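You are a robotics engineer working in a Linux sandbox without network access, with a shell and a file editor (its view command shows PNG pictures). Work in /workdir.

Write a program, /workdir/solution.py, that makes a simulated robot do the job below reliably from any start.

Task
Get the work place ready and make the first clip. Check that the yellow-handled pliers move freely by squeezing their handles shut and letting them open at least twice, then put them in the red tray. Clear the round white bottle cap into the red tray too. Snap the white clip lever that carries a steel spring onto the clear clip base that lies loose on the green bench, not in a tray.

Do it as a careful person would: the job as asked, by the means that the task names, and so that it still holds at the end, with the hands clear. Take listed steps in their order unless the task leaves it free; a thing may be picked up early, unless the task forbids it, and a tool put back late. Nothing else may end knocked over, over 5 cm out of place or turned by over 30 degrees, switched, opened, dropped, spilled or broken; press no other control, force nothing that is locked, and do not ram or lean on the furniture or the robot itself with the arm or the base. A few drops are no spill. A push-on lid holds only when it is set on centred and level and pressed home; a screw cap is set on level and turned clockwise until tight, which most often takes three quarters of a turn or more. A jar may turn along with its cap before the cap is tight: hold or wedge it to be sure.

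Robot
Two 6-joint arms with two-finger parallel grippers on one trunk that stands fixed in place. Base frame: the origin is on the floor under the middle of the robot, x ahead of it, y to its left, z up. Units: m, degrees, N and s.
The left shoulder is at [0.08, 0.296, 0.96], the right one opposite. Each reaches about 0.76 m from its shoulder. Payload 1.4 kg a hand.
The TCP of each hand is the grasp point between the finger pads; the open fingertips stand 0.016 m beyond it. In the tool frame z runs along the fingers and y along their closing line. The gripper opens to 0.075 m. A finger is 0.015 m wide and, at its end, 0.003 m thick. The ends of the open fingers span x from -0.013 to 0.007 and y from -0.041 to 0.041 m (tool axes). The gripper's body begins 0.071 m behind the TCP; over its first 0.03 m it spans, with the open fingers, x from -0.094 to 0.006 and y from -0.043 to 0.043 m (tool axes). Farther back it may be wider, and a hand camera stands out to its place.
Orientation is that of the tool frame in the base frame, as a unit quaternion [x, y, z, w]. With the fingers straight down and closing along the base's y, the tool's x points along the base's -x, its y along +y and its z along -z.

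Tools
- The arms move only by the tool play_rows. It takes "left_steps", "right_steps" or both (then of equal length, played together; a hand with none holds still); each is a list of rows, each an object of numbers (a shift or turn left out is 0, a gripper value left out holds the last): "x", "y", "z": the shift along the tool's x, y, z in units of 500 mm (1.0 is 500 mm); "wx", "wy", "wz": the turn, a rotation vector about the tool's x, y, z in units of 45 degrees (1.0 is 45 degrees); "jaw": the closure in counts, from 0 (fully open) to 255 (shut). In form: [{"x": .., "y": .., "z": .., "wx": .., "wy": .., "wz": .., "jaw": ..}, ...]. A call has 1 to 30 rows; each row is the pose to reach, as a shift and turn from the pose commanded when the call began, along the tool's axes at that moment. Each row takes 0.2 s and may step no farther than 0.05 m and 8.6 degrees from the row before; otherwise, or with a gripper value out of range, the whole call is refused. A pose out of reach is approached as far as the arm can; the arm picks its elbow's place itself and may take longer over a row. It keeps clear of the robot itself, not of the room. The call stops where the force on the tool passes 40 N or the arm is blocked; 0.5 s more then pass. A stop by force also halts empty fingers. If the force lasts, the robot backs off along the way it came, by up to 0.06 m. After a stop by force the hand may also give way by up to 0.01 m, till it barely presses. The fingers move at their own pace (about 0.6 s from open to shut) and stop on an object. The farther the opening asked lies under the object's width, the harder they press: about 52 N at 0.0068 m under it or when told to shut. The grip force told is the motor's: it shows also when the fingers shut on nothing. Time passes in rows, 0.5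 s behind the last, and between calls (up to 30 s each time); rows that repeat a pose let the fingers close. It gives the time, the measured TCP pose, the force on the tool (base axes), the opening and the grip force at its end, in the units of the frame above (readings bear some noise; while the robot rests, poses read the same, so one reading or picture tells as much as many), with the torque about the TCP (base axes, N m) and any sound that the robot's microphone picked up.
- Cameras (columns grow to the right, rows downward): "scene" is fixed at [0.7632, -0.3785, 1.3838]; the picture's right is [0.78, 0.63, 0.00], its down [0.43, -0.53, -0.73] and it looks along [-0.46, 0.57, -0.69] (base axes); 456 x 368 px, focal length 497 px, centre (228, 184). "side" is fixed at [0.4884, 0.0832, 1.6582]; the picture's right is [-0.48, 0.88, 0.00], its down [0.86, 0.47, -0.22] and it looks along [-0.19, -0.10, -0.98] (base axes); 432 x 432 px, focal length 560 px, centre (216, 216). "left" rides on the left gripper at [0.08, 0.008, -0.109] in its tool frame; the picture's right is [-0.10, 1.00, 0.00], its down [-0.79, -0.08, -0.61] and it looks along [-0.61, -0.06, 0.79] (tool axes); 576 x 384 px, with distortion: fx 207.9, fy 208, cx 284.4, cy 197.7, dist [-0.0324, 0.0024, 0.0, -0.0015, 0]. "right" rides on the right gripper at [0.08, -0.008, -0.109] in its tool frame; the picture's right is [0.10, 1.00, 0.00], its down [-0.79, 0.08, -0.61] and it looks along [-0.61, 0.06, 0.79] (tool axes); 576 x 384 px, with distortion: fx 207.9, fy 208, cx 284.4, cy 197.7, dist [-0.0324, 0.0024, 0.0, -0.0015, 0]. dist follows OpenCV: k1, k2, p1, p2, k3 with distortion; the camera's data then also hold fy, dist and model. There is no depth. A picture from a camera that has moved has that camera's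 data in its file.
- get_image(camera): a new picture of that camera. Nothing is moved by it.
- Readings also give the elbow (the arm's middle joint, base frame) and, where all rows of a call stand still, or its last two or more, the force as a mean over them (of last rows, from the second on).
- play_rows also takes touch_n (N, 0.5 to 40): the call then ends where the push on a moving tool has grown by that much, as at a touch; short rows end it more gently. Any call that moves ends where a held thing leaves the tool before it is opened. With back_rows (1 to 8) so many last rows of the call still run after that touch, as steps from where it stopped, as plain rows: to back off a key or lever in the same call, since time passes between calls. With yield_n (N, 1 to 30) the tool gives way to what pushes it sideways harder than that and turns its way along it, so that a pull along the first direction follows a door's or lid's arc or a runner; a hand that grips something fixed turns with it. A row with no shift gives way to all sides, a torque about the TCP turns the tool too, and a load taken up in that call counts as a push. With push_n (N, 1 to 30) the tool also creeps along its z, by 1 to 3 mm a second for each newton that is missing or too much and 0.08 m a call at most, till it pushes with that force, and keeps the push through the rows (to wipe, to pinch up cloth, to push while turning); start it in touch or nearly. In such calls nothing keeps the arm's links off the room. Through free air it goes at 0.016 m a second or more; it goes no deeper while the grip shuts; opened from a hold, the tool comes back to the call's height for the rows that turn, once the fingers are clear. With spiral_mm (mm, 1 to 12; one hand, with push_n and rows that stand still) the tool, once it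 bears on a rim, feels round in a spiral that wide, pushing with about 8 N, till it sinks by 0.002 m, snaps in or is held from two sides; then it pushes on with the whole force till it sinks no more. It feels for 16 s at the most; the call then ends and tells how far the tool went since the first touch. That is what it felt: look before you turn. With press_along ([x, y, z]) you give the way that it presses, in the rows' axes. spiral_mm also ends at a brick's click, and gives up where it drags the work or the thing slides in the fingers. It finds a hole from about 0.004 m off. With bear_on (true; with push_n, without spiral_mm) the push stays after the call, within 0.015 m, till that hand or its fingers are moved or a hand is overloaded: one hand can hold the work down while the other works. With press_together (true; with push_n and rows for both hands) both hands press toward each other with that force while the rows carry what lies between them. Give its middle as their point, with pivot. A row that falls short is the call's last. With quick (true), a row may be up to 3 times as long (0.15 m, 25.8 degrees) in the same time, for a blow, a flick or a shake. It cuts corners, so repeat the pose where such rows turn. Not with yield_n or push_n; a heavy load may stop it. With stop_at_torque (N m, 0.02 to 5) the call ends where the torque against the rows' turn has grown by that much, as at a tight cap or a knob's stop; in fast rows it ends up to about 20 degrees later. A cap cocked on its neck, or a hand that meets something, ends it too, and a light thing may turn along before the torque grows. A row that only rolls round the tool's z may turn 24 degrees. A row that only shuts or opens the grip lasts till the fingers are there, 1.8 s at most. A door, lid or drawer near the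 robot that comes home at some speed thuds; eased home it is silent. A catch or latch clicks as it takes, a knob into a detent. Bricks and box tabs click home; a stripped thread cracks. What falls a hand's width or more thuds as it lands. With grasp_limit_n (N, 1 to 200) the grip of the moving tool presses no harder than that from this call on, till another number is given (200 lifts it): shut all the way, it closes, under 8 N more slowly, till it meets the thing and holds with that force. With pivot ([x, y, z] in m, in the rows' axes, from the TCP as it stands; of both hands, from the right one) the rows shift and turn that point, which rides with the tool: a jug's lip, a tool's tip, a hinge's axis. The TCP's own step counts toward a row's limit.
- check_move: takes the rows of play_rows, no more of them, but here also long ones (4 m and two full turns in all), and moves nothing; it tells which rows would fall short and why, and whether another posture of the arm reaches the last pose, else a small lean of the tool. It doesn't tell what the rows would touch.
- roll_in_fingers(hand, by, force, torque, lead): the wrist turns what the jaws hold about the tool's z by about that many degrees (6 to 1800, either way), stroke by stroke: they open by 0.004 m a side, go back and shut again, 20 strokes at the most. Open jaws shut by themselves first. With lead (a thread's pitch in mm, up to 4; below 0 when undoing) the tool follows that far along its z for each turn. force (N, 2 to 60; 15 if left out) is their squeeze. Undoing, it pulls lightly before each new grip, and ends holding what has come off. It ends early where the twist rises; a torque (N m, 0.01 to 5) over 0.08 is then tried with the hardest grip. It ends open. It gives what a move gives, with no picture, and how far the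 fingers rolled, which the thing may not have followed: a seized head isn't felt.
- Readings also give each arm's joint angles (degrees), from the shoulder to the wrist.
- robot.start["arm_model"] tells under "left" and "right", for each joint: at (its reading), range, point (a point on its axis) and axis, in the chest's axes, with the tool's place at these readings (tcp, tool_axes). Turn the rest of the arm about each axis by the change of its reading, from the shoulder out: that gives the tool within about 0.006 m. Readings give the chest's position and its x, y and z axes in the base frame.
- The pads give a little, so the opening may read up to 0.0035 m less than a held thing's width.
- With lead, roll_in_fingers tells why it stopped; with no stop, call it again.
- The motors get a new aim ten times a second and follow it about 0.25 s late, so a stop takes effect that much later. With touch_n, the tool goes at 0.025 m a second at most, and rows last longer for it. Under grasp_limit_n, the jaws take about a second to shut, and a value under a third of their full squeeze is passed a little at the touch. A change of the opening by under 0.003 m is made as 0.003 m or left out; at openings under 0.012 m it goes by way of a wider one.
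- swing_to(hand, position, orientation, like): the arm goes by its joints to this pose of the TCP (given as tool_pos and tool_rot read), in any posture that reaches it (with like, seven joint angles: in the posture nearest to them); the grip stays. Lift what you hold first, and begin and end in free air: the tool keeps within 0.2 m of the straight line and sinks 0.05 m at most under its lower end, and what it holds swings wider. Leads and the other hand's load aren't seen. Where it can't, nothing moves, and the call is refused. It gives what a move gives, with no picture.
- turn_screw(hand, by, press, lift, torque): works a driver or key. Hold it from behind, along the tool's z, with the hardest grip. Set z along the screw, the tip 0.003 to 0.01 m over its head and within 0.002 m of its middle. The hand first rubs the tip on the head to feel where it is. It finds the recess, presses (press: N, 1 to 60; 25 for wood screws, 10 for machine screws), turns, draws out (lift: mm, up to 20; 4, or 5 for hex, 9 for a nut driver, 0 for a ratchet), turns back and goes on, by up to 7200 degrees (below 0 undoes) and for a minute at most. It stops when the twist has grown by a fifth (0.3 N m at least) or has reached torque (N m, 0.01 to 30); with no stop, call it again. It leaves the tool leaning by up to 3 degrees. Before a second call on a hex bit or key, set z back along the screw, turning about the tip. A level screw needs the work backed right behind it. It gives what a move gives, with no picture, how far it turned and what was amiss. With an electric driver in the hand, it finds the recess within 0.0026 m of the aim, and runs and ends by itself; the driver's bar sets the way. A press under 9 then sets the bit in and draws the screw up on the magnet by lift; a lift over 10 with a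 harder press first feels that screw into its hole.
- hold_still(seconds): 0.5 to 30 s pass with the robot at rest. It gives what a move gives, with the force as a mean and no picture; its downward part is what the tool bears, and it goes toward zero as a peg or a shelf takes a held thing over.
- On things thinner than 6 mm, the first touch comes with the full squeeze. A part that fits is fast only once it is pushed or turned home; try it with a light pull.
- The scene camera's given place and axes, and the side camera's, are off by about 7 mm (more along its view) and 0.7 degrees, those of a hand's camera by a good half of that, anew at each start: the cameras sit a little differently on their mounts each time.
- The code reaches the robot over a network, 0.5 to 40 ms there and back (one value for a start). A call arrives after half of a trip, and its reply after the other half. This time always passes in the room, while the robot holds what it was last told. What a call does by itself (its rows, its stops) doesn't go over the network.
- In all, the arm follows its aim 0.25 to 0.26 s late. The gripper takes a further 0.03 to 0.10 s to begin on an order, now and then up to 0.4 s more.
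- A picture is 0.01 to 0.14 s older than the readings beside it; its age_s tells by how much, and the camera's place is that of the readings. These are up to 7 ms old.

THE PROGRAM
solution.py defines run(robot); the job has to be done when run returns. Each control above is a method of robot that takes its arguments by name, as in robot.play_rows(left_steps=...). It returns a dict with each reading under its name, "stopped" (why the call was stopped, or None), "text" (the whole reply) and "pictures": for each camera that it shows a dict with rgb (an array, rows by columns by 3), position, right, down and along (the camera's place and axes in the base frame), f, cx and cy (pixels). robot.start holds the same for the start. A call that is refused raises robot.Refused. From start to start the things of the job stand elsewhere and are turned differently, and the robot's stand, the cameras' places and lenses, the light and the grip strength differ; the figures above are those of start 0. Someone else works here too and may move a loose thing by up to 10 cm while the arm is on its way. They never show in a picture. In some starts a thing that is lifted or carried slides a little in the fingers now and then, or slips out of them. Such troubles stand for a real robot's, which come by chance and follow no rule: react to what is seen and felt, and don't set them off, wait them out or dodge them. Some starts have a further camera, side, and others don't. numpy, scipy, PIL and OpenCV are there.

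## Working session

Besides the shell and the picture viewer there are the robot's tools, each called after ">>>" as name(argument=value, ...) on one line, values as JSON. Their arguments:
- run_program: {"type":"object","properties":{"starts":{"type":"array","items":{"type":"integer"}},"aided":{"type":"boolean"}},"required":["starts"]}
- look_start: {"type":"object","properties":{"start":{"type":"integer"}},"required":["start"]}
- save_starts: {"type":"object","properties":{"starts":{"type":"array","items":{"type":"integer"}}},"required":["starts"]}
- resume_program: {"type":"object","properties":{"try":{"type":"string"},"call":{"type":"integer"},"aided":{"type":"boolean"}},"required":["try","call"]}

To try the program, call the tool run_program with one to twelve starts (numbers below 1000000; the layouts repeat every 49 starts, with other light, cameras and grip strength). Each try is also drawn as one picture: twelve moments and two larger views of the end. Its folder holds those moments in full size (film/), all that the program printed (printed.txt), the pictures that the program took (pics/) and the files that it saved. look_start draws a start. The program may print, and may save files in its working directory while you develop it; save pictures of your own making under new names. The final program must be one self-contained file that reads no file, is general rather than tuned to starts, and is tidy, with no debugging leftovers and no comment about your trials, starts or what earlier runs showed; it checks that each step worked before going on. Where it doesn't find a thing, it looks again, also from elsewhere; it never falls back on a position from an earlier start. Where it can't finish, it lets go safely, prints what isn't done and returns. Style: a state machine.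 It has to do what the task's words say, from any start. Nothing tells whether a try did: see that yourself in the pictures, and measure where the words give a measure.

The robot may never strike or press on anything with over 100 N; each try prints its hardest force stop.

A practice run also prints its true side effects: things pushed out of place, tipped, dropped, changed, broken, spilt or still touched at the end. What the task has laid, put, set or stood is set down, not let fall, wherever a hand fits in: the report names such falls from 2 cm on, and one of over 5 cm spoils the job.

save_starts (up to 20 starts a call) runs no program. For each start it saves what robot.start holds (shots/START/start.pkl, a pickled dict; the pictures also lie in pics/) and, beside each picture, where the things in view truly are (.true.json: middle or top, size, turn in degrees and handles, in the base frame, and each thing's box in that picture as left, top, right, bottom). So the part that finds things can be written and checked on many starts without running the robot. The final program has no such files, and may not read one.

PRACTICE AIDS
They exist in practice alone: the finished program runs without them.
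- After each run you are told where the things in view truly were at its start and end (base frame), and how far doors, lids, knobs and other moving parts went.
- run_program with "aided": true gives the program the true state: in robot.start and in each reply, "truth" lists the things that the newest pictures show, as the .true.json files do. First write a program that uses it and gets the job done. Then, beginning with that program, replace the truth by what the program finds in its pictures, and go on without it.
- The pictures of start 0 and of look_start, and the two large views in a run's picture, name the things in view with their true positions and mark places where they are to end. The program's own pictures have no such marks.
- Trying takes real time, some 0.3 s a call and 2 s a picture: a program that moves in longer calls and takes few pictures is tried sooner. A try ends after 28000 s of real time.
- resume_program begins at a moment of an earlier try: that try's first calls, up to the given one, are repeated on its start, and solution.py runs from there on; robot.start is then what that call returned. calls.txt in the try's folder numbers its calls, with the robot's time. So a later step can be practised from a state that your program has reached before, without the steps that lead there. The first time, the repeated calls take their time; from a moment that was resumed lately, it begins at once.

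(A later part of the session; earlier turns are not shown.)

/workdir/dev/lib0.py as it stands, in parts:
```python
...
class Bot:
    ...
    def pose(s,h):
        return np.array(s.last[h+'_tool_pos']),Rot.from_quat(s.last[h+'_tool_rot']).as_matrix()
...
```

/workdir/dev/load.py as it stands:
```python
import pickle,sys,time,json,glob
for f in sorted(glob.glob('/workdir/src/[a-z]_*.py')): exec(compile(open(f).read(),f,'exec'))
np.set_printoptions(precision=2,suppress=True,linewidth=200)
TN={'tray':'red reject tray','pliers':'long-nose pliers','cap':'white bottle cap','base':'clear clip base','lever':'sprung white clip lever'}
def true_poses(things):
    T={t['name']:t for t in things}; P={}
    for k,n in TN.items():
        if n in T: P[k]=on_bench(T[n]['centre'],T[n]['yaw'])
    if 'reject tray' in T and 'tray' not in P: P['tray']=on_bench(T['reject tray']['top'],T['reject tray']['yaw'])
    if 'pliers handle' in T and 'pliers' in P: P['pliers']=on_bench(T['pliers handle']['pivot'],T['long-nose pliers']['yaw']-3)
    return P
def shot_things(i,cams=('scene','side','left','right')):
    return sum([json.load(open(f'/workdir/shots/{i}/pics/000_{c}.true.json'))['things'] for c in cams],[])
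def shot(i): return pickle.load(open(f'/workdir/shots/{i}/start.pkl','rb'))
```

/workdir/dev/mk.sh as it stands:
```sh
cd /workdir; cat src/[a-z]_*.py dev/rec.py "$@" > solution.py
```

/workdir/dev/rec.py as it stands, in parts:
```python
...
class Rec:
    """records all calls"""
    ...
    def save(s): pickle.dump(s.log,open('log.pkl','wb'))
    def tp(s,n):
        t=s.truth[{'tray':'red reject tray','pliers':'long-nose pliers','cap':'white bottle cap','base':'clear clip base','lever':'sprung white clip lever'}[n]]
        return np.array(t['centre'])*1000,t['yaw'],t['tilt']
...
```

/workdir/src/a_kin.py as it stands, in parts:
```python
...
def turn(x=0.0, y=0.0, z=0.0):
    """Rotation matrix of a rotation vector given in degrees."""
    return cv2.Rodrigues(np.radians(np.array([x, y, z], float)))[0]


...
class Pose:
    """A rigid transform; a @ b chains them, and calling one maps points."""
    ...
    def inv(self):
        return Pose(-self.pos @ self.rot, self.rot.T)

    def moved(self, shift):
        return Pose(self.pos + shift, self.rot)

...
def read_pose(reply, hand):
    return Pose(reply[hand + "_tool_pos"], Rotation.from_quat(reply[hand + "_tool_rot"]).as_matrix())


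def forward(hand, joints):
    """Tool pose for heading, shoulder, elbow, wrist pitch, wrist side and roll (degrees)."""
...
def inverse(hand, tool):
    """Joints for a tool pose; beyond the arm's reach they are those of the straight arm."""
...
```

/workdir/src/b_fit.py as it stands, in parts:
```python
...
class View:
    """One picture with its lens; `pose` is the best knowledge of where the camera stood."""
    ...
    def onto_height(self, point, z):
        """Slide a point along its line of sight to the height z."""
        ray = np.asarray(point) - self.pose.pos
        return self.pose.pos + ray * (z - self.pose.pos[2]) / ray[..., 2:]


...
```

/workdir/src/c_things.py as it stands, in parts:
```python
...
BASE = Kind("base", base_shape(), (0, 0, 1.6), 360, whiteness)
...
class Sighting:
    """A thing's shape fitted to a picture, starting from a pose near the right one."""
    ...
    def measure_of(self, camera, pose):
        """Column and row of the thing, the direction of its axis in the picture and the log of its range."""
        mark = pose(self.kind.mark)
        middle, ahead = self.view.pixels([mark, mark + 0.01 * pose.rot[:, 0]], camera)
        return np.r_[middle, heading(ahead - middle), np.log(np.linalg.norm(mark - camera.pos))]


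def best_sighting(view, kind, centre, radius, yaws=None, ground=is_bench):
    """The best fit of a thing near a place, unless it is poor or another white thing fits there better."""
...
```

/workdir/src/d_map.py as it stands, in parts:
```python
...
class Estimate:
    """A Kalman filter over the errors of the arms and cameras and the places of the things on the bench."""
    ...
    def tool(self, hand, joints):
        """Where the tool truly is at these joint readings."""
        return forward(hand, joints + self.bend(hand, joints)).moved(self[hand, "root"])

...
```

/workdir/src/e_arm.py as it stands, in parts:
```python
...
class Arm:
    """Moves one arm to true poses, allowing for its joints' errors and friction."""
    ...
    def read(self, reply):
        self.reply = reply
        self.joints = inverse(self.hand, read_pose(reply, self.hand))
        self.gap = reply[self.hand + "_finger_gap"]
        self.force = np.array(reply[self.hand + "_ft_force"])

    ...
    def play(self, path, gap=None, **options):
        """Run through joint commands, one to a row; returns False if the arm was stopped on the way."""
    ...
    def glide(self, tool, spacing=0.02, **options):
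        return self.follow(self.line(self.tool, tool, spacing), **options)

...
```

View /workdir/dev/a.png

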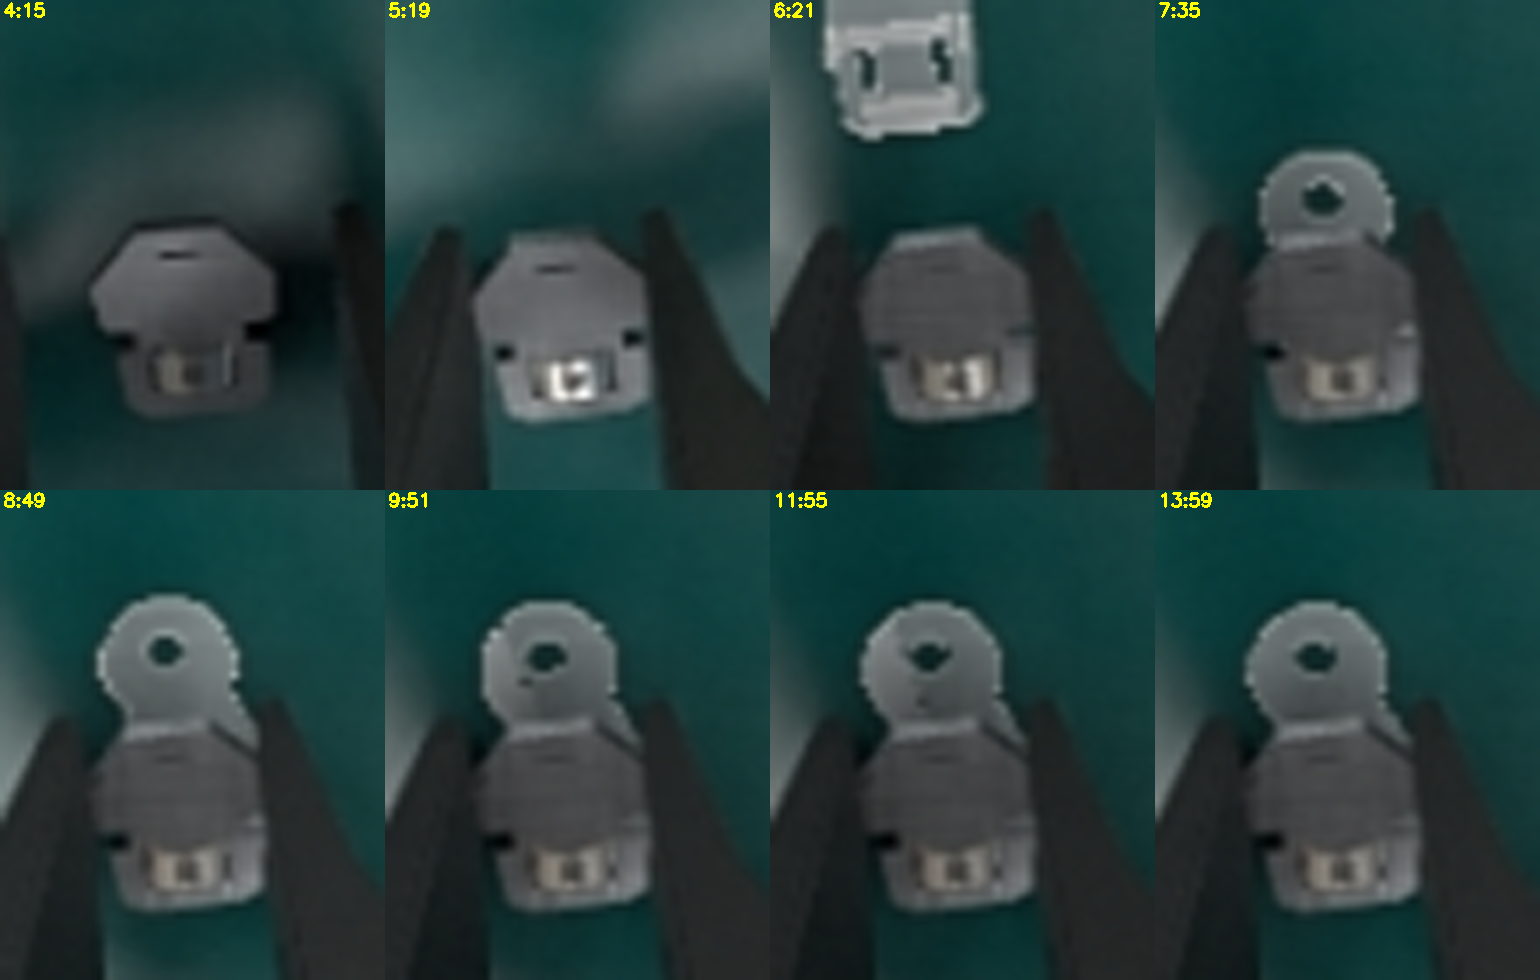

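View /workdir/dev/b.png

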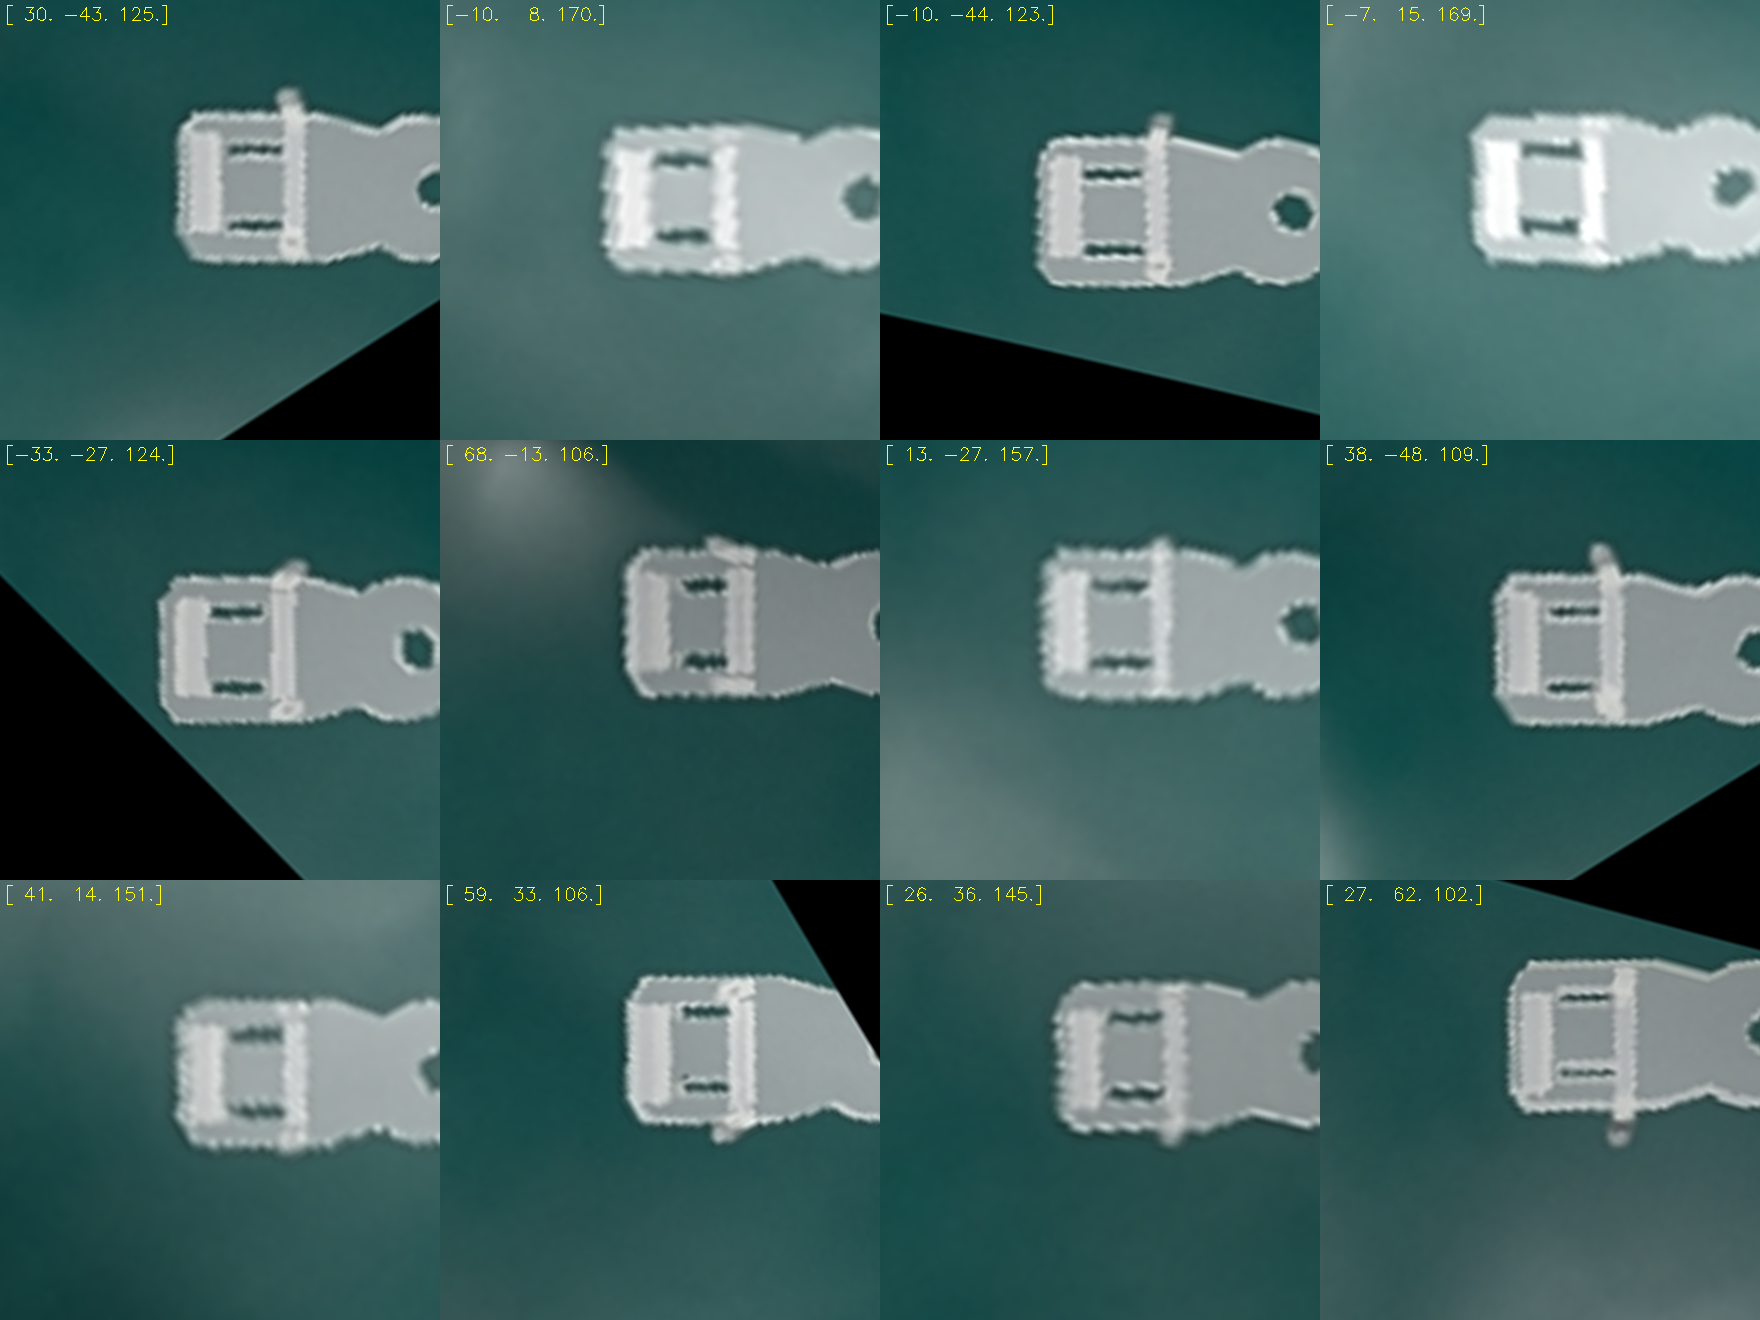

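```bash
cd /workdir && cat dev/fric.py && cat > dev/fr2.py <<'EOF'
exec(open('/workdir/dev/load.py').read())
L=pickle.load(open(f'runs/{sys.argv[1]}/log.pkl','rb')); a,b=int(sys.argv[2]),int(sys.argv[3]); h=sys.argv[4] if len(sys.argv)>4 else 'left'
cmd=read_pose(L[0][2],h); q=inverse(h,cmd); qc=q
for i,(n,k,r) in enumerate(L):
    if n!='play_rows' or h+'_steps' not in k: continue
    s=k[h+'_steps'][-1]
    cmd=cmd@Pose(np.array([s['x'],s['y'],s['z']])*.5,turn(s['wx']*45,s['wy']*45,s['wz']*45))
    q1=inverse(h,read_pose(r,h)); qc1=inverse(h,cmd)
    if r['stopped'] or 'push_n' in k: cmd=read_pose(r,h)
    if a<=i<=b: print(i,len(k[h+'_steps']),'dcmd',qc1-qc,'dq',q1-q,'lead',qc1-q1,'F',r[h+'_ft_force'])
    q,qc=q1,qc1
print(q)
EOF
python dev/fr2.py 015_start3 8 58; python - <<'EOF'
import pickle
L=pickle.load(open('/workdir/runs/015_start3/log.pkl','rb'))
print(L[22][2]['text'])
EOF
```

```text
exec(open('/workdir/dev/load.py').read())
def leads(d,verbose=False):
    L=pickle.load(open(f'runs/{d}/log.pkl','rb'))
    cmd={h:read_pose(L[0][2],h) for h in HANDS}; q={h:inverse(h,cmd[h]) for h in HANDS}; out=[]; ok={h:True for h in HANDS}
    for i,(n,k,r) in enumerate(L[1:],1):
        if n!='play_rows': continue
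        for h in HANDS:
            if h+'_steps' not in k: continue
            P=[cmd[h]]+[cmd[h]@Pose(np.array([w.get(a,0) for a in 'xyz'])*.5,turn(*[w.get(a,0)*45 for a in('wx','wy','wz')])) for w in k[h+'_steps']]
            cmd[h]=P[-1]; q1=inverse(h,read_pose(r,h))
            if r['stopped'] or 'out of reach' in r['text'] or 'push_n' in k:
                cmd[h]=read_pose(r,h); ok[h]=ok[h] and r['stopped'] and 'measured one' in r['stopped']
            else:
                qc=inverse(h,cmd[h]); out.append((i,h,q1,q1-q[h],qc-q1,qc-inverse(h,P[-2]),ok[h],np.array(r[h+'_ft_force'])))
            q[h]=q1
    return out
if __name__=='__main__':
    import matplotlib; 
8 3 dcmd [-0.39  6.24  3.16 -7.95  0.22  0.04] dq [-0.33  4.77  3.55 -8.2   0.11  0.18] lead [-0.11  0.99 -0.1   0.02  0.29  0.02] F [0.7, 0.1, 2.3]
10 1 dcmd [ 0.37  0.62 -0.33 -0.73  0.11 -0.5 ] dq [ 0.19  1.11 -0.02 -0.06  0.03 -0.1 ] lead [ 0.08  0.5  -0.41 -0.65  0.37 -0.38] F [-2.8, 1.4, 1.5]
11 1 dcmd [-0.35 -1.52 -0.1  -0.46  0.08 -0.17] dq [-0.27 -0.15 -0.52 -0.94  0.23 -0.09] lead [-0.   -0.87  0.01 -0.16  0.22 -0.46] F [0.4, -0.7, -2.4]
12 1 dcmd [ 0.35 -0.35  0.73  0.85 -0.62 -0.08] dq [ 0.21 -0.61  0.38  0.6  -0.28 -0.16] lead [ 0.13 -0.6   0.35  0.09 -0.12 -0.37] F [6.5, -2.8, -1.7]
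13 9 dcmd [-0.13  3.13  0.54 -2.75  0.12  0.37] dq [-0.04  1.26  0.61 -1.86  0.01  0.04] lead [ 0.04  1.27  0.28 -0.8  -0.01 -0.04] F [-0.6, -0.3, 4.7]
14 3 dcmd [ 0.03  0.29 -0.12 -0.37 -0.01 -0.04] dq [-0.01  0.05  0.   -0.05  0.    0.01] lead [ 0.09  1.51  0.16 -1.12 -0.01 -0.1 ] F [-2.7, 1.0, 5.5]
16 5 dcmd [0. 0. 0. 0. 0. 0.] dq [ 0.04 -0.04  0.05 -0.2  -0.02 -0.21] lead [ 0.05  1.55  0.11 -0.93  0.    0.11] F [-2.1, -0.3, 5.8]
17 2 dcmd [0. 0. 0. 0. 0. 0.] dq [-0.06  0.04 -0.09  0.14  0.09  0.06] lead [ 0.11  1.51  0.2  -1.07 -0.08  0.05] F [-1.5, 1.3, 6.6]
18 7 dcmd [-0.11 -4.74 -1.56  4.77  0.08 -0.05] dq [ 0.01 -2.47 -0.85  3.32 -0.   -0.01] lead [-0.01 -0.76 -0.51  0.39  0.    0.01] F [-1.8, 1.0, -1.4]
20 11 dcmd [-11.79  25.53 -42.28  21.06 -11.1  -56.4 ] dq [-11.51  23.91 -42.04  20.85 -10.81 -56.38] lead [-0.3   0.86 -0.75  0.59 -0.29 -0.01] F [-3.0, 2.5, 0.5]
22 8 dcmd [ 0.29 -1.61  3.52  3.35 -2.89 -3.27] dq [ 0.03 -0.48  2.6   3.6  -2.87 -2.88] lead [-0.04 -0.27  0.17  0.35 -0.3  -0.4 ] F [2.1, -1.3, 0.1]
23 1 dcmd [ 0.02  0.14 -0.76  0.07  0.61 -0.1 ] dq [ 0.01 -0.   -0.02  0.07  0.11 -0.12] lead [-0.03 -0.13 -0.57  0.34  0.2  -0.37] F [-1.5, 0.3, -1.0]
24 1 dcmd [-0.21  0.07 -0.25 -0.17 -0.5   0.19] dq [-0.1  -0.1  -0.37  0.01 -0.18 -0.  ] lead [-0.14  0.03 -0.45  0.16 -0.12 -0.18] F [-2.9, 2.1, 0.0]
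25 1 dcmd [ 0.38  0.61  0.88 -0.08  0.49  0.09] dq [ 0.23  0.19  0.14 -0.02  0.12 -0.13] lead [0.01 0.45 0.29 0.1  0.25 0.03] F [1.3, -0.5, 1.3]
26 1 dcmd [-0.35 -1.05 -0.15 -0.05 -0.12  0.33] dq [-0.21 -0.2   0.12  0.12  0.1   0.09] lead [-0.13 -0.4   0.03 -0.07  0.02  0.27] F [2.3, -1.4, -0.5]
27 1 dcmd [ 0.37  1.05 -0.48 -0.25 -0.37  0.06] dq [ 0.22  0.26 -0.48  0.02 -0.17  0.12] lead [ 0.01  0.38  0.03 -0.34 -0.18  0.21] F [-6.9, 4.3, 1.7]
28 1 dcmd [-0.37 -1.05  0.63 -0.15  0.49 -0.48] dq [-0.23 -0.2   0.51 -0.56 -0.02 -0.24] lead [-0.13 -0.46  0.14  0.08  0.33 -0.04] F [4.0, -2.0, -1.2]
29 1 dcmd [ 0.37  1.05 -0.63  0.54  0.08  0.42] dq [ 0.19  0.23 -0.5   0.82  0.14  0.15] lead [ 0.05  0.35  0.01 -0.21  0.27  0.23] F [-8.0, 5.5, 1.1]
30 1 dcmd [-0.37 -1.05  0.63 -0.4  -0.57 -0.12] dq [-0.2  -0.27  0.62 -0.76 -0.08 -0.01] lead [-0.12 -0.43  0.03  0.15 -0.23  0.12] F [0.6, -0.5, -0.3]
31 1 dcmd [ 0.35  1.05 -0.63  0.4   0.11  0.15] dq [ 0.23  0.15 -0.13  0.25  0.02  0.09] lead [ 0.    0.48 -0.47  0.3  -0.13  0.18] F [-2.1, 2.5, 0.3]
32 1 dcmd [-0.35 -1.06 -0.15  0.11  0.06 -0.45] dq [-0.21 -0.05 -0.52  0.57  0.   -0.24] lead [-0.14 -0.54 -0.11 -0.16 -0.07 -0.03] F [-2.7, 3.0, -1.3]
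33 1 dcmd [ 0.38  0.27  0.78 -0.5   0.03  0.42] dq [ 0.14  0.06  1.06 -1.12 -0.    0.31] lead [ 0.09 -0.33 -0.38  0.47 -0.03  0.08] F [4.6, -3.2, 0.1]
34 1 dcmd [-0.38 -0.26 -0.69  0.66  0.02 -0.42] dq [-0.14 -0.05 -0.42  0.98  0.04 -0.1 ] lead [-0.14 -0.54 -0.66  0.15 -0.05 -0.24] F [-1.8, 2.2, -1.1]
36 1 dcmd [ 0.31  1.56  0.19 -1.21 -0.04  0.11] dq [ 0.08  0.03  0.12 -1.12  0.04 -0.04] lead [ 0.09  1.   -0.58  0.06 -0.12 -0.08] F [-3.0, 2.5, 0.6]
37 1 dcmd [-0.04  0.25 -0.22  0.48 -0.18  0.04] dq [ 0.01  0.47 -0.15  0.25 -0.12  0.09] lead [ 0.04  0.78 -0.66  0.28 -0.19 -0.13] F [-5.2, 3.0, 0.7]
38 1 dcmd [-0.27 -1.52 -0.08  0.09  0.49 -0.16] dq [-0.11 -0.12 -0.57  0.68  0.26 -0.12] lead [-0.13 -0.62 -0.16 -0.31  0.05 -0.17] F [-4.7, 2.8, -0.9]
39 1 dcmd [ 0.38 -0.09  0.97 -0.59 -0.49  0.44] dq [ 0.21 -0.01  0.37 -0.7  -0.23  0.25] lead [ 0.04 -0.7   0.44 -0.19 -0.21  0.02] F [3.0, -2.3, -0.3]
40 1 dcmd [-0.35 -0.08  0.12  0.5   0.52 -0.44] dq [-0.23 -0.09  0.33  0.05  0.13 -0.24] lead [-0.09 -0.69  0.23  0.26  0.18 -0.18] F [9.5, -5.7, -1.7]
41 1 dcmd [ 0.35  0.35 -0.75  0.06 -0.52  0.09] dq [ 0.15 -0.01 -0.42  0.44  0.   -0.04] lead [ 0.11 -0.34 -0.1  -0.12 -0.34 -0.05] F [-3.6, 2.1, -0.8]
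42 1 dcmd [-0.35  0.17  0.63 -0.45 -0.09  0.33] dq [-0.16  0.15  0.4  -0.96 -0.08 -0.05] lead [-0.08 -0.31  0.13  0.39 -0.35  0.32] F [3.8, -2.4, 0.0]
43 1 dcmd [ 0.35 -0.34 -0.63  0.58  0.17  0.11] dq [ 0.08 -0.11 -0.53  1.19  0.14  0.24] lead [ 0.19 -0.55  0.03 -0.22 -0.31  0.2 ] F [-2.3, 2.7, -0.6]
44 1 dcmd [-0.1   0.28  0.63 -0.6  -0.15 -0.53] dq [ 0.01 -0.06  0.36 -1.   -0.2  -0.1 ] lead [ 0.09 -0.22  0.3   0.18 -0.26 -0.24] F [8.1, -4.4, -1.6]
45 1 dcmd [-0.04  0.11 -0.15  0.41  0.57  0.12] dq [-0.06  0.08  0.34  0.32  0.31  0.03] lead [ 0.1  -0.19 -0.19  0.28 -0.   -0.15] F [0.4, -0.7, -1.4]
46 1 dcmd [ 0.14 -0.39 -0.48  0.08 -0.5  -0.12] dq [ 0.2  -0.18 -0.25 -0.27 -0.2  -0.06] lead [ 0.04 -0.4  -0.43  0.62 -0.3  -0.21] F [8.3, -5.1, -2.2]
47 1 dcmd [-0.35  1.06 -0.11  0.35 -0.06  0.1 ] dq [-0.29  0.16 -0.04  0.34 -0.07  0.05] lead [-0.02  0.5  -0.5   0.63 -0.29 -0.15] F [-0.1, 0.7, 0.8]
48 1 dcmd [ 0.35 -0.25 -0.07 -0.31  0.14 -0.12] dq [ 0.25  0.03 -0.37  0.31 -0.1  -0.14] lead [ 0.08  0.22 -0.19  0.   -0.04 -0.13] F [-5.2, 2.9, 0.3]
50 1 dcmd [-0.35  0.58  1.05 -0.89  0.46  0.45] dq [-0.23  0.05  0.64 -1.19  0.33  0.13] lead [-0.04  0.75  0.22  0.29  0.09  0.18] F [1.1, -0.8, 2.1]
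52 1 dcmd [ 0.41  0.28 -0.73  0.25 -0.63 -0.34] dq [ 0.3   0.2  -0.37  0.56 -0.28 -0.21] lead [ 0.06  0.83 -0.14 -0.02 -0.25  0.05] F [-8.6, 5.3, 0.9]
54 1 dcmd [-0.45  0.2   0.93 -0.86  0.58  0.39] dq [-0.26  0.12 -0.09 -0.21  0.19  0.04] lead [-0.13  0.91  0.88 -0.67  0.13  0.4 ] F [-1.1, 1.0, 2.8]
56 2 dcmd [ 0.35  0.17  0.09 -0.3  -0.41 -0.12] dq [ 0.21  0.03 -0.01 -0.06 -0.11  0.02] lead [ 0.02  1.06  0.98 -0.91 -0.17  0.26] F [5.5, -3.3, 5.0]
58 2 dcmd [-0.24  0.23  0.1  -0.3   0.17 -0.02] dq [-0.27 -0.04  0.15 -0.08  0.11  0.16] lead [ 0.05  1.33  0.92 -1.12 -0.11  0.08] F [-1.5, 1.1, 5.0]
[-32.56  56.5   68.96  54.76  -3.94  12.86]
time: 35.0
left_tool_pos: [0.4098, 0.0522, 0.779]
left_tool_rot: [0.169, 0.985, -0.031, -0.019]
left_ft_force: [2.1, -1.3, 0.1]
left_torque: [0.0, -0.05, 0.06]
left_finger_gap: 0.0172
left_grip_force: 21.6
left_joint angles: [32.4, 55.8, 0.0, 69.0, 55.8, 85.9, 12.9]
left_elbow: [0.2611, 0.1721, 1.108]
right_tool_pos: [0.3269, -0.3467, 0.9967]
right_tool_rot: [0.087, 0.996, -0.003, 0.002]
right_ft_force: [1.7, -0.1, 1.0]
right_torque: [-0.07, 0.06, -0.04]
right_finger_gap: 0.075
right_grip_force: 0.1
right_joint angles: [-9.8, 9.1, 0.0, 90.8, 79.7, 90.3, 0.2]
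right_elbow: [0.1211, -0.31, 1.2209]
left joints allow a turn about the tool's z of: [130.0, -100.0]
chest position: [-0.0001, 0.0001, 0.96]
chest axes: [[1.0, 0.0, 0.0], [0.0, 1.0, 0.0], [0.0, 0.0, 1.0]]
```

```bash
cd /workdir && tail -5 runs/015_start3/calls.txt | cut -c1-200 && cat > dev/s5.py <<'EOF'
import os
def run(robot):
    print(os.getcwd(), os.path.exists('/workdir/runs/015_start3/log.pkl'))
    rb=Rec(robot)
    def tr():
        rb.get_image(camera='left')
        (a,ya,ta),(b,yb,tb)=rb.tp('lever'),rb.tp('base'); print('   TRUE rel',(a-b)@turn(z=yb)+[0,0,3],ya-yb,ta,'base',b,yb,tb)
    r=rb.hold_still(seconds=.5); print(repr(r['left_tool_rot']),repr(r['left_tool_pos']),r.keys())
    try:
        for i in range(10):
            d=read_pose(r,'left').rot.T@[0,0,-.003]/.5
            r=rb.play_rows(left_steps=[dict(x=d[0]*s,y=d[1]*s,z=d[2]*s) for s in (.5,1)])
            print(i,np.array(r['left_tool_pos'])*1000,r['left_ft_force'],r['left_finger_gap'],r['text'].split('\n')[-1]); tr()
    finally: rb.save()
EOF
sh dev/mk.sh dev/s5.py
```

```text
55 59.1 s get_image
56 61.0 s play_rows
57 61.0 s get_image
58 63.0 s play_rows
59 63.0 s get_image
```

>>> resume_program(try="015_start3", call=58, aided=true)

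```text
start 3: the program ran to its end; ended at 73 s after 21 calls; force stops 0; side effects: base is still touched; lever is still touched; picture: runs/016_start3/film.png
truly, at the start (base frame, m): pliers handle middle [0.347, 0.143, 0.755], turned to -0.0 degrees (shut 0.0, open 18.0); long-nose pliers middle [0.325, 0.157, 0.755], turned -109.0 degrees; reject tray top [0.491, -0.026, 0.754], turned -140.0 degrees; white bottle cap middle [0.576, -0.099, 0.755], turned -50.0 degrees; clear clip base middle [0.419, 0.057, 0.753], turned 157.0 degrees; sprung white clip lever middle [0.416, 0.161, 0.754], turned -135.0 degrees; red reject tray middle [0.491, -0.026, 0.764], turned -140.0 degrees; press lever middle [0.277, 0.531, 0.911], turned to -0.0 degrees (shut 0.0, open 42.0); small blue basket middle [0.548, 0.371, 0.801], turned 151.0 degrees; clip thumb lever middle [0.601, 0.073, 0.758], turned to -0.0 degrees (shut 0.0, open 8.0); spring press middle [0.281, 0.536, 0.789], turned 135.0 degrees; clip thumb lever middle [0.638, 0.107, 0.758], turned to -0.0 degrees (shut 0.0, open 8.0); finished spring clip middle [0.636, 0.105, 0.757], turned -132.0 degrees
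truly, at the end (base frame, m): pliers handle middle [0.347, 0.143, 0.755], turned to -0.0 degrees (shut 0.0, open 18.0); long-nose pliers middle [0.325, 0.157, 0.755], turned -109.0 degrees; reject tray top [0.491, -0.026, 0.754], turned -140.0 degrees; white bottle cap middle [0.576, -0.099, 0.755], turned -50.0 degrees; clear clip base middle [0.417, 0.058, 0.753], turned 162.0 degrees; sprung white clip lever middle [0.421, 0.055, 0.758], turned 154.0 degrees; steel clip spring middle [0.425, 0.053, 0.759], turned 154.0 degrees; red reject tray middle [0.491, -0.026, 0.764], turned -140.0 degrees; finished spring clip middle [0.599, 0.072, 0.757], turned -159.0 degrees; clip thumb lever middle [0.601, 0.073, 0.758], turned to -0.0 degrees (shut 0.0, open 8.0); finished spring clip middle [0.634, 0.037, 0.757], turned -127.0 degrees; clip thumb lever middle [0.635, 0.039, 0.758], turned to -0.0 degrees (shut 0.0, open 8.0); finished spring clip middle [0.636, 0.105, 0.757], turned -132.0 degrees; clip thumb lever middle [0.638, 0.107, 0.758], turned to -0.0 degrees (shut 0.0, open 8.0); yellow parts tray middle [0.653, 0.059, 0.759], turned 135.0 degrees; clip thumb lever middle [0.666, 0.009, 0.758], turned to -0.0 degrees (shut 0.0, open 8.0)
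truly, parts that move: pliers handle turns from 0 (shut) to 18 (open) degrees: -0 at the start, -0 to -0 on the way, -0 at the end; press lever turns from 0 (shut) to 42 (open) degrees: -0 at the start, -0 to -0 on the way, -0 at the end; clip thumb lever turns from 0 (shut) to 8 (open) degrees: -0 at the start, -0 to -0 on the way, -0 at the end; clip thumb lever turns from 0 (shut) to 8 (open) degrees: -0 at the start, -0 to -0 on the way, -0 at the end; clip thumb lever turns from 0 (shut) to 8 (open) degrees: -0 at the start, -0 to -0 on the way, -0 at the end; clip thumb lever turns from 0 (shut) to 8 (open) degrees: -0 at the start, -0 to -0 on the way, -0 at the end; clip thumb lever turns from 0 (shut) to 8 (open) degrees: -0 at the start, -0 to -0 on the way, -0 at the end; clip thumb lever turns from 0 (shut) to 8 (open) degrees: -0 at the start, -0 to -0 on the way, -0 at the end
/workdir/runs/016_start3 True
[0.171, 0.985, -0.031, -0.015] [0.4119, 0.0504, 0.7734] dict_keys(['stopped', 'text', 'time', 'left_tool_pos', 'left_tool_rot', 'left_ft_force', 'left_mean force', 'left_torque', 'left_finger_gap', 'left_grip_force', 'left_joint angles', 'left_elbow', 'right_tool_pos', 'right_tool_rot', 'right_ft_force', 'right_mean force', 'right_torque', 'right_finger_gap', 'right_grip_force', 'right_joint angles', 'right_elbow', 'chest position', 'chest axes', 'truth', 'pictures'])
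0 [411.9  50.4 773.1] [0.0, 0.1, 5.3] 0.0172 chest axes: [[1.0, 0.0, 0.0001], [0.0, 1.0, 0.0], [-0.0001, 0.0, 1.0]]
   TRUE rel [-4.76  1.53  8.  ] -7.0 8 base [417.  58. 753.] 161.0 2
1 [411.9  50.3 772.8] [4.3, -1.2, 6.7] 0.0172 chest axes: [[1.0, 0.0, 0.0001], [0.0, 1.0, 0.0], [-0.0001, 0.0, 1.0]]
   TRUE rel [-4.76  1.53  8.  ] -7.0 8 base [417.  58. 753.] 161.0 2
2 [411.8  50.4 772.5] [-0.3, -0.4, 7.6] 0.0172 chest axes: [[1.0, 0.0, 0.0001], [0.0, 1.0, 0.0], [-0.0001, 0.0, 1.0]]
   TRUE rel [-4.76  1.53  8.  ] -7.0 8 base [417.  58. 753.] 161.0 2
3 [411.8  50.3 772.3] [2.0, -0.8, 8.7] 0.0172 chest axes: [[1.0, 0.0, 0.0001], [0.0, 1.0, 0.0], [-0.0001, 0.0, 1.0]]
   TRUE rel [-4.76  1.53  8.  ] -7.0 8 base [417.  58. 753.] 161.0 2
4 [411.8  50.3 771.7] [0.4, -0.9, 9.8] 0.0172 chest axes: [[1.0, 0.0, 0.0001], [0.0, 1.0, 0.0], [-0.0001, 0.0, 1.0]]
   TRUE rel [-4.76  1.53  8.  ] -7.0 7 base [417.  58. 753.] 161.0 1
5 [411.8  50.6 770.9] [-0.1, 0.6, 11.5] 0.0172 chest axes: [[1.0, 0.0, 0.0001], [0.0, 1.0, 0.0], [-0.0001, 0.0, 1.0]]
   TRUE rel [-4.76  1.53  8.  ] -7.0 4 base [417.  58. 753.] 161.0 0
6 [411.7  50.4 770.4] [-1.3, 1.3, 10.1] 0.0172 chest axes: [[1.0, 0.0, 0.0001], [0.0, 1.0, 0.0], [-0.0001, 0.0, 1.0]]
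   TRUE rel [-4.76  1.53  8.  ] -7.0 2 base [417.  58. 753.] 161.0 0
7 [411.9  50.1 769.4] [-4.1, 4.0, 12.1] 0.0172 chest axes: [[1.0, 0.0, 0.0002], [0.0, 1.0, 0.0], [-0.0002, 0.0, 1.0]]
   TRUE rel [-4.73  1.62  8.  ] -8.0 2 base [417.  58. 753.] 162.0 1
8 [411.5  50.5 768.5] [-5.7, 3.3, 13.4] 0.0172 chest axes: [[1.0, 0.0, 0.0002], [0.0, 1.0, 0.0], [-0.0002, 0.0, 1.0]]
   TRUE rel [-4.73  1.62  8.  ] -8.0 6 base [417.  58. 753.] 162.0 1
9 [411.8  50.3 766.7] [-1.9, 0.9, 12.2] 0.0172 chest axes: [[1.0, 0.0, 0.0002], [0.0, 1.0, 0.0], [-0.0002, 0.0, 1.0]]
   TRUE rel [-4.73  1.62  8.  ] -8.0 19 base [417.  58. 753.] 162.0 1
```

```bash
cd /workdir && cat >> dev/rec.py <<'EOF'
def command_at(folder,call,h):
    L=pickle.load(open(f'/workdir/runs/{folder}/log.pkl','rb')); cmd=read_pose(L[0][2],h)
    for n,k,r in L[1:call+1]:
        if n=='play_rows' and h+'_steps' in k:
            s=k[h+'_steps'][-1]; cmd=cmd@Pose(np.array([s['x'],s['y'],s['z']])*.5,turn(s['wx']*45,s['wy']*45,s['wz']*45))
            if r['stopped'] or 'push_n' in k: cmd=read_pose(r,h)
    return inverse(h,cmd)
EOF
cat > dev/s6.py <<'EOF'
def run(robot):
    rb=Rec(robot); E=Estimate(); rb.start=rb.hold_still(seconds=.5)
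    L=Arm('left',rb,E); L.command=command_at('015_start3',20,'left'); out=[]
    L.glide(L.tool.moved([0,0,.012]))
    try:
        for j,step in enumerate([.12,.25,.25,.25,.2,.25]):
            for s in [1]*6+[-1]*11+[1]*5:
                c=L.command.copy(); c[j]+=s*step; L.play([c])
                p=rb.get_image(camera='left')['pictures']['left']
                out.append((j,c,L.joints,L.reply['left_joint angles'],L.force,L.reply['left_torque'],p))
    finally: pickle.dump(out,open('sysid.pkl','wb'))
EOF
sh dev/mk.sh dev/s6.py
```

```text
(no output)
```

>>> resume_program(try="015_start3", call=21)

```text
start 3: the program ran to its end; ended at 131 s after 266 calls; force stops 0; side effects: lever is still touched; picture: runs/017_start3/film.png
truly, at the start (base frame, m): pliers handle middle [0.347, 0.143, 0.755], turned to -0.0 degrees (shut 0.0, open 18.0); long-nose pliers middle [0.325, 0.157, 0.755], turned -109.0 degrees; reject tray top [0.491, -0.026, 0.754], turned -140.0 degrees; white bottle cap middle [0.576, -0.099, 0.755], turned -50.0 degrees; clear clip base middle [0.419, 0.057, 0.753], turned 157.0 degrees; sprung white clip lever middle [0.416, 0.161, 0.754], turned -135.0 degrees; red reject tray middle [0.491, -0.026, 0.764], turned -140.0 degrees; press lever middle [0.277, 0.531, 0.911], turned to -0.0 degrees (shut 0.0, open 42.0); small blue basket middle [0.548, 0.371, 0.801], turned 151.0 degrees; clip thumb lever middle [0.601, 0.073, 0.758], turned to -0.0 degrees (shut 0.0, open 8.0); spring press middle [0.281, 0.536, 0.789], turned 135.0 degrees; clip thumb lever middle [0.638, 0.107, 0.758], turned to -0.0 degrees (shut 0.0, open 8.0); finished spring clip middle [0.636, 0.105, 0.757], turned -132.0 degrees
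truly, at the end (base frame, m): pliers handle middle [0.347, 0.143, 0.755], turned to -0.0 degrees (shut 0.0, open 18.0); long-nose pliers middle [0.325, 0.157, 0.755], turned -109.0 degrees; reject tray top [0.491, -0.026, 0.754], turned -140.0 degrees; white bottle cap middle [0.576, -0.099, 0.755], turned -50.0 degrees; clear clip base middle [0.419, 0.057, 0.753], turned 157.0 degrees; sprung white clip lever middle [0.449, 0.043, 0.786], turned 157.0 degrees; steel clip spring middle [0.454, 0.041, 0.785], turned 157.0 degrees; red reject tray middle [0.491, -0.026, 0.764], turned -140.0 degrees; finished spring clip middle [0.599, 0.072, 0.757], turned -159.0 degrees; clip thumb lever middle [0.601, 0.073, 0.758], turned to -0.0 degrees (shut 0.0, open 8.0); clip thumb lever middle [0.635, 0.039, 0.758], turned to -0.0 degrees (shut 0.0, open 8.0); finished spring clip middle [0.634, 0.037, 0.757], turned -127.0 degrees; finished spring clip middle [0.636, 0.105, 0.757], turned -132.0 degrees; clip thumb lever middle [0.638, 0.107, 0.758], turned to -0.0 degrees (shut 0.0, open 8.0); yellow parts tray middle [0.653, 0.059, 0.759], turned 135.0 degrees; clip thumb lever middle [0.666, 0.009, 0.758], turned to -0.0 degrees (shut 0.0, open 8.0)
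truly, parts that move: pliers handle turns from 0 (shut) to 18 (open) degrees: -0 at the start, -0 to -0 on the way, -0 at the end; press lever turns from 0 (shut) to 42 (open) degrees: -0 at the start, -0 to -0 on the way, -0 at the end; clip thumb lever turns from 0 (shut) to 8 (open) degrees: -0 at the start, -0 to -0 on the way, -0 at the end; clip thumb lever turns from 0 (shut) to 8 (open) degrees: -0 at the start, -0 to -0 on the way, -0 at the end; clip thumb lever turns from 0 (shut) to 8 (open) degrees: -0 at the start, -0 to -0 on the way, -0 at the end; clip thumb lever turns from 0 (shut) to 8 (open) degrees: -0 at the start, -0 to -0 on the way, -0 at the end; clip thumb lever turns from 0 (shut) to 8 (open) degrees: -0 at the start, -0 to -0 on the way, -0 at the end; clip thumb lever turns from 0 (shut) to 8 (open) degrees: -0 at the start, -0 to -0 on the way, -0 at the end
```

```bash
cd /workdir && cat > dev/sysid.py <<'EOF'
exec(open('/workdir/dev/load.py').read())
import matplotlib; matplotlib.use('Agg'); import matplotlib.pyplot as plt
D=pickle.load(open('runs/017_start3/sysid.pkl','rb'))
L0=pickle.load(open('runs/015_start3/log.pkl','rb'))[0][2]
mount=read_pose(L0,'left').inv()@View('left',L0['pictures']['left']).told
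v=View('left',D[0][-1]); v.pose=forward('left',D[0][2])@mount
s=best_sighting(v,BASE,(.42,.057),.05); print(s.likeness,s.measure); B=s.pose
rows=[]; prev=B
for j,c,q,ja,F,T,p in D:
    v=View('left',p); v.pose=forward('left',q)@mount
    s=Sighting(v,BASE,prev); s=Sighting(v,BASE,s.pose); prev=s.pose
    Bs=s.pose.moved(v.onto_height(s.pose(BASE.mark),B(BASE.mark)[2])-s.pose(BASE.mark))
    # joint change that explains the base's shift
    r=s.measure-s.measure_of(v.pose,B); q2=q.copy(); q2[j]+=.1; d=(s.measure_of(forward('left',q2)@mount,B)-s.measure_of(v.pose,B))/.1
    rows.append([j,c[j],q[j],r[:2]@d[:2]/(d[:2]@d[:2]),r[0],r[1],np.hypot(*d[:2]),p['age_s']])
R=np.array(rows); np.save('dev/sysid.npy',R)
fig,ax=plt.subplots(2,3,figsize=(16,10))
for j,a in enumerate(ax.ravel()):
    r=R[R[:,0]==j]; a.plot(r[:,1]-r[0,1],'k.-',label='cmd'); a.plot(r[:,2]-r[0,1],'b.-',label='read'); a.plot(r[:,2]+r[:,3]-r[0,3]-r[0,1],'r.-',label='seen'); a.set_title('joint %d, %.1f px/deg'%(j,r[0,6])); a.grid()
a.legend(); plt.tight_layout(); plt.savefig('dev/a.png',dpi=80)
EOF
python dev/sysid.py
```

```text
Traceback (most recent call last):
  File "/workdir/dev/sysid.py", line 2, in <module>
    import matplotlib; matplotlib.use('Agg'); import matplotlib.pyplot as plt
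    ^^^^^^^^^^^^^^^^^
ModuleNotFoundError: No module named 'matplotlib'
```

View /workdir/dev/a.png

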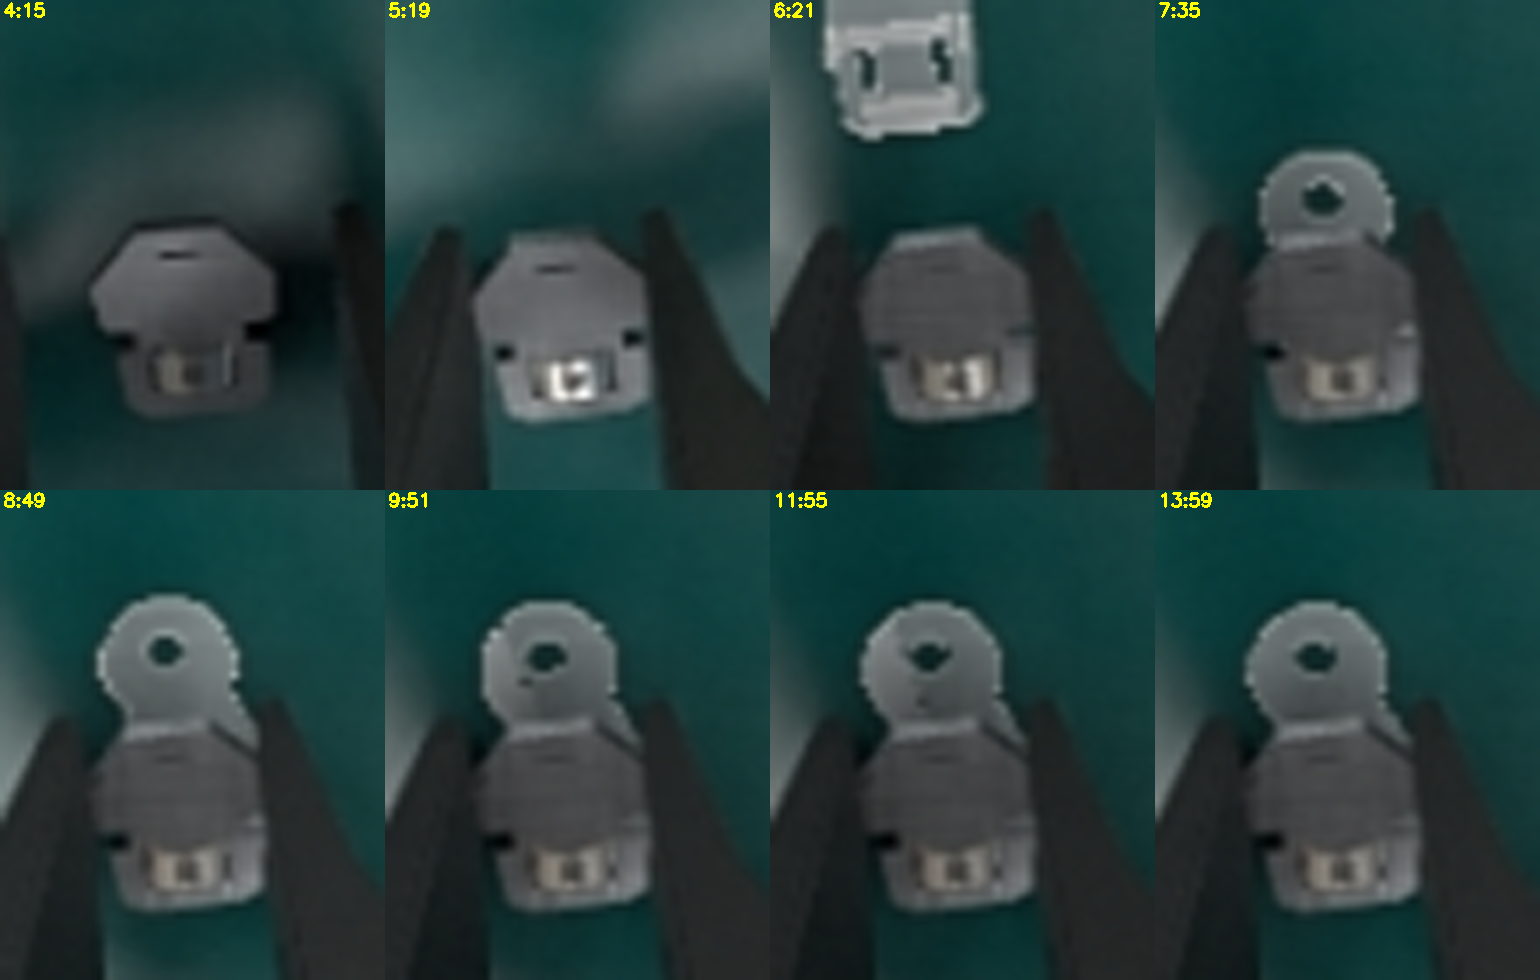

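```bash
cd /workdir && cat >> dev/load.py <<'EOF'
def plot(series,title='',size=(420,300)):
    im=np.full((size[1],size[0],3),255,np.uint8); A=np.concatenate([np.ravel(s) for s in series]); lo,hi=A.min(),A.max()
    for s,c in zip(series,[(0,0,0),(255,0,0),(0,0,255),(0,160,0),(200,0,200)]):
        P=np.c_[np.linspace(8,size[0]-8,len(s)),size[1]-8-(np.array(s)-lo)/(hi-lo+1e-9)*(size[1]-30)].round().astype(np.int32)
        cv2.polylines(im,[P],False,c,1,cv2.LINE_AA); [cv2.circle(im,tuple(p),2,c,-1) for p in P]
    cv2.putText(im,'%s [%.2f..%.2f]'%(title,lo,hi),(3,14),0,.45,(0,0,0),1); return im
def sheet(ims,N=3,name='a'):
    while len(ims)%N: ims.append(ims[0]*0)
    cv2.imwrite(f'/workdir/dev/{name}.png',np.vstack([np.hstack(ims[i:i+N]) for i in range(0,len(ims),N)]))
EOF
python - <<'EOF'
s=open('/workdir/dev/sysid.py').read()
s=s.replace("import matplotlib; matplotlib.use('Agg'); import matplotlib.pyplot as plt\n","")
s=s[:s.index('fig,ax')]+"""ims=[]
for j in range(6):
    r=R[R[:,0]==j]; ims.append(plot([r[:,1]-r[0,1],r[:,2]-r[0,1],r[:,2]+r[:,3]-r[0,3]-r[0,1]],'joint %d, %.1f px/deg'%(j,r[0,6])))
sheet(ims)
"""
open('/workdir/dev/sysid.py','w').write(s)
EOF
python dev/sysid.py
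```

```text
0.9390002185268644 [272.37 132.76 -99.28  -1.85]
```

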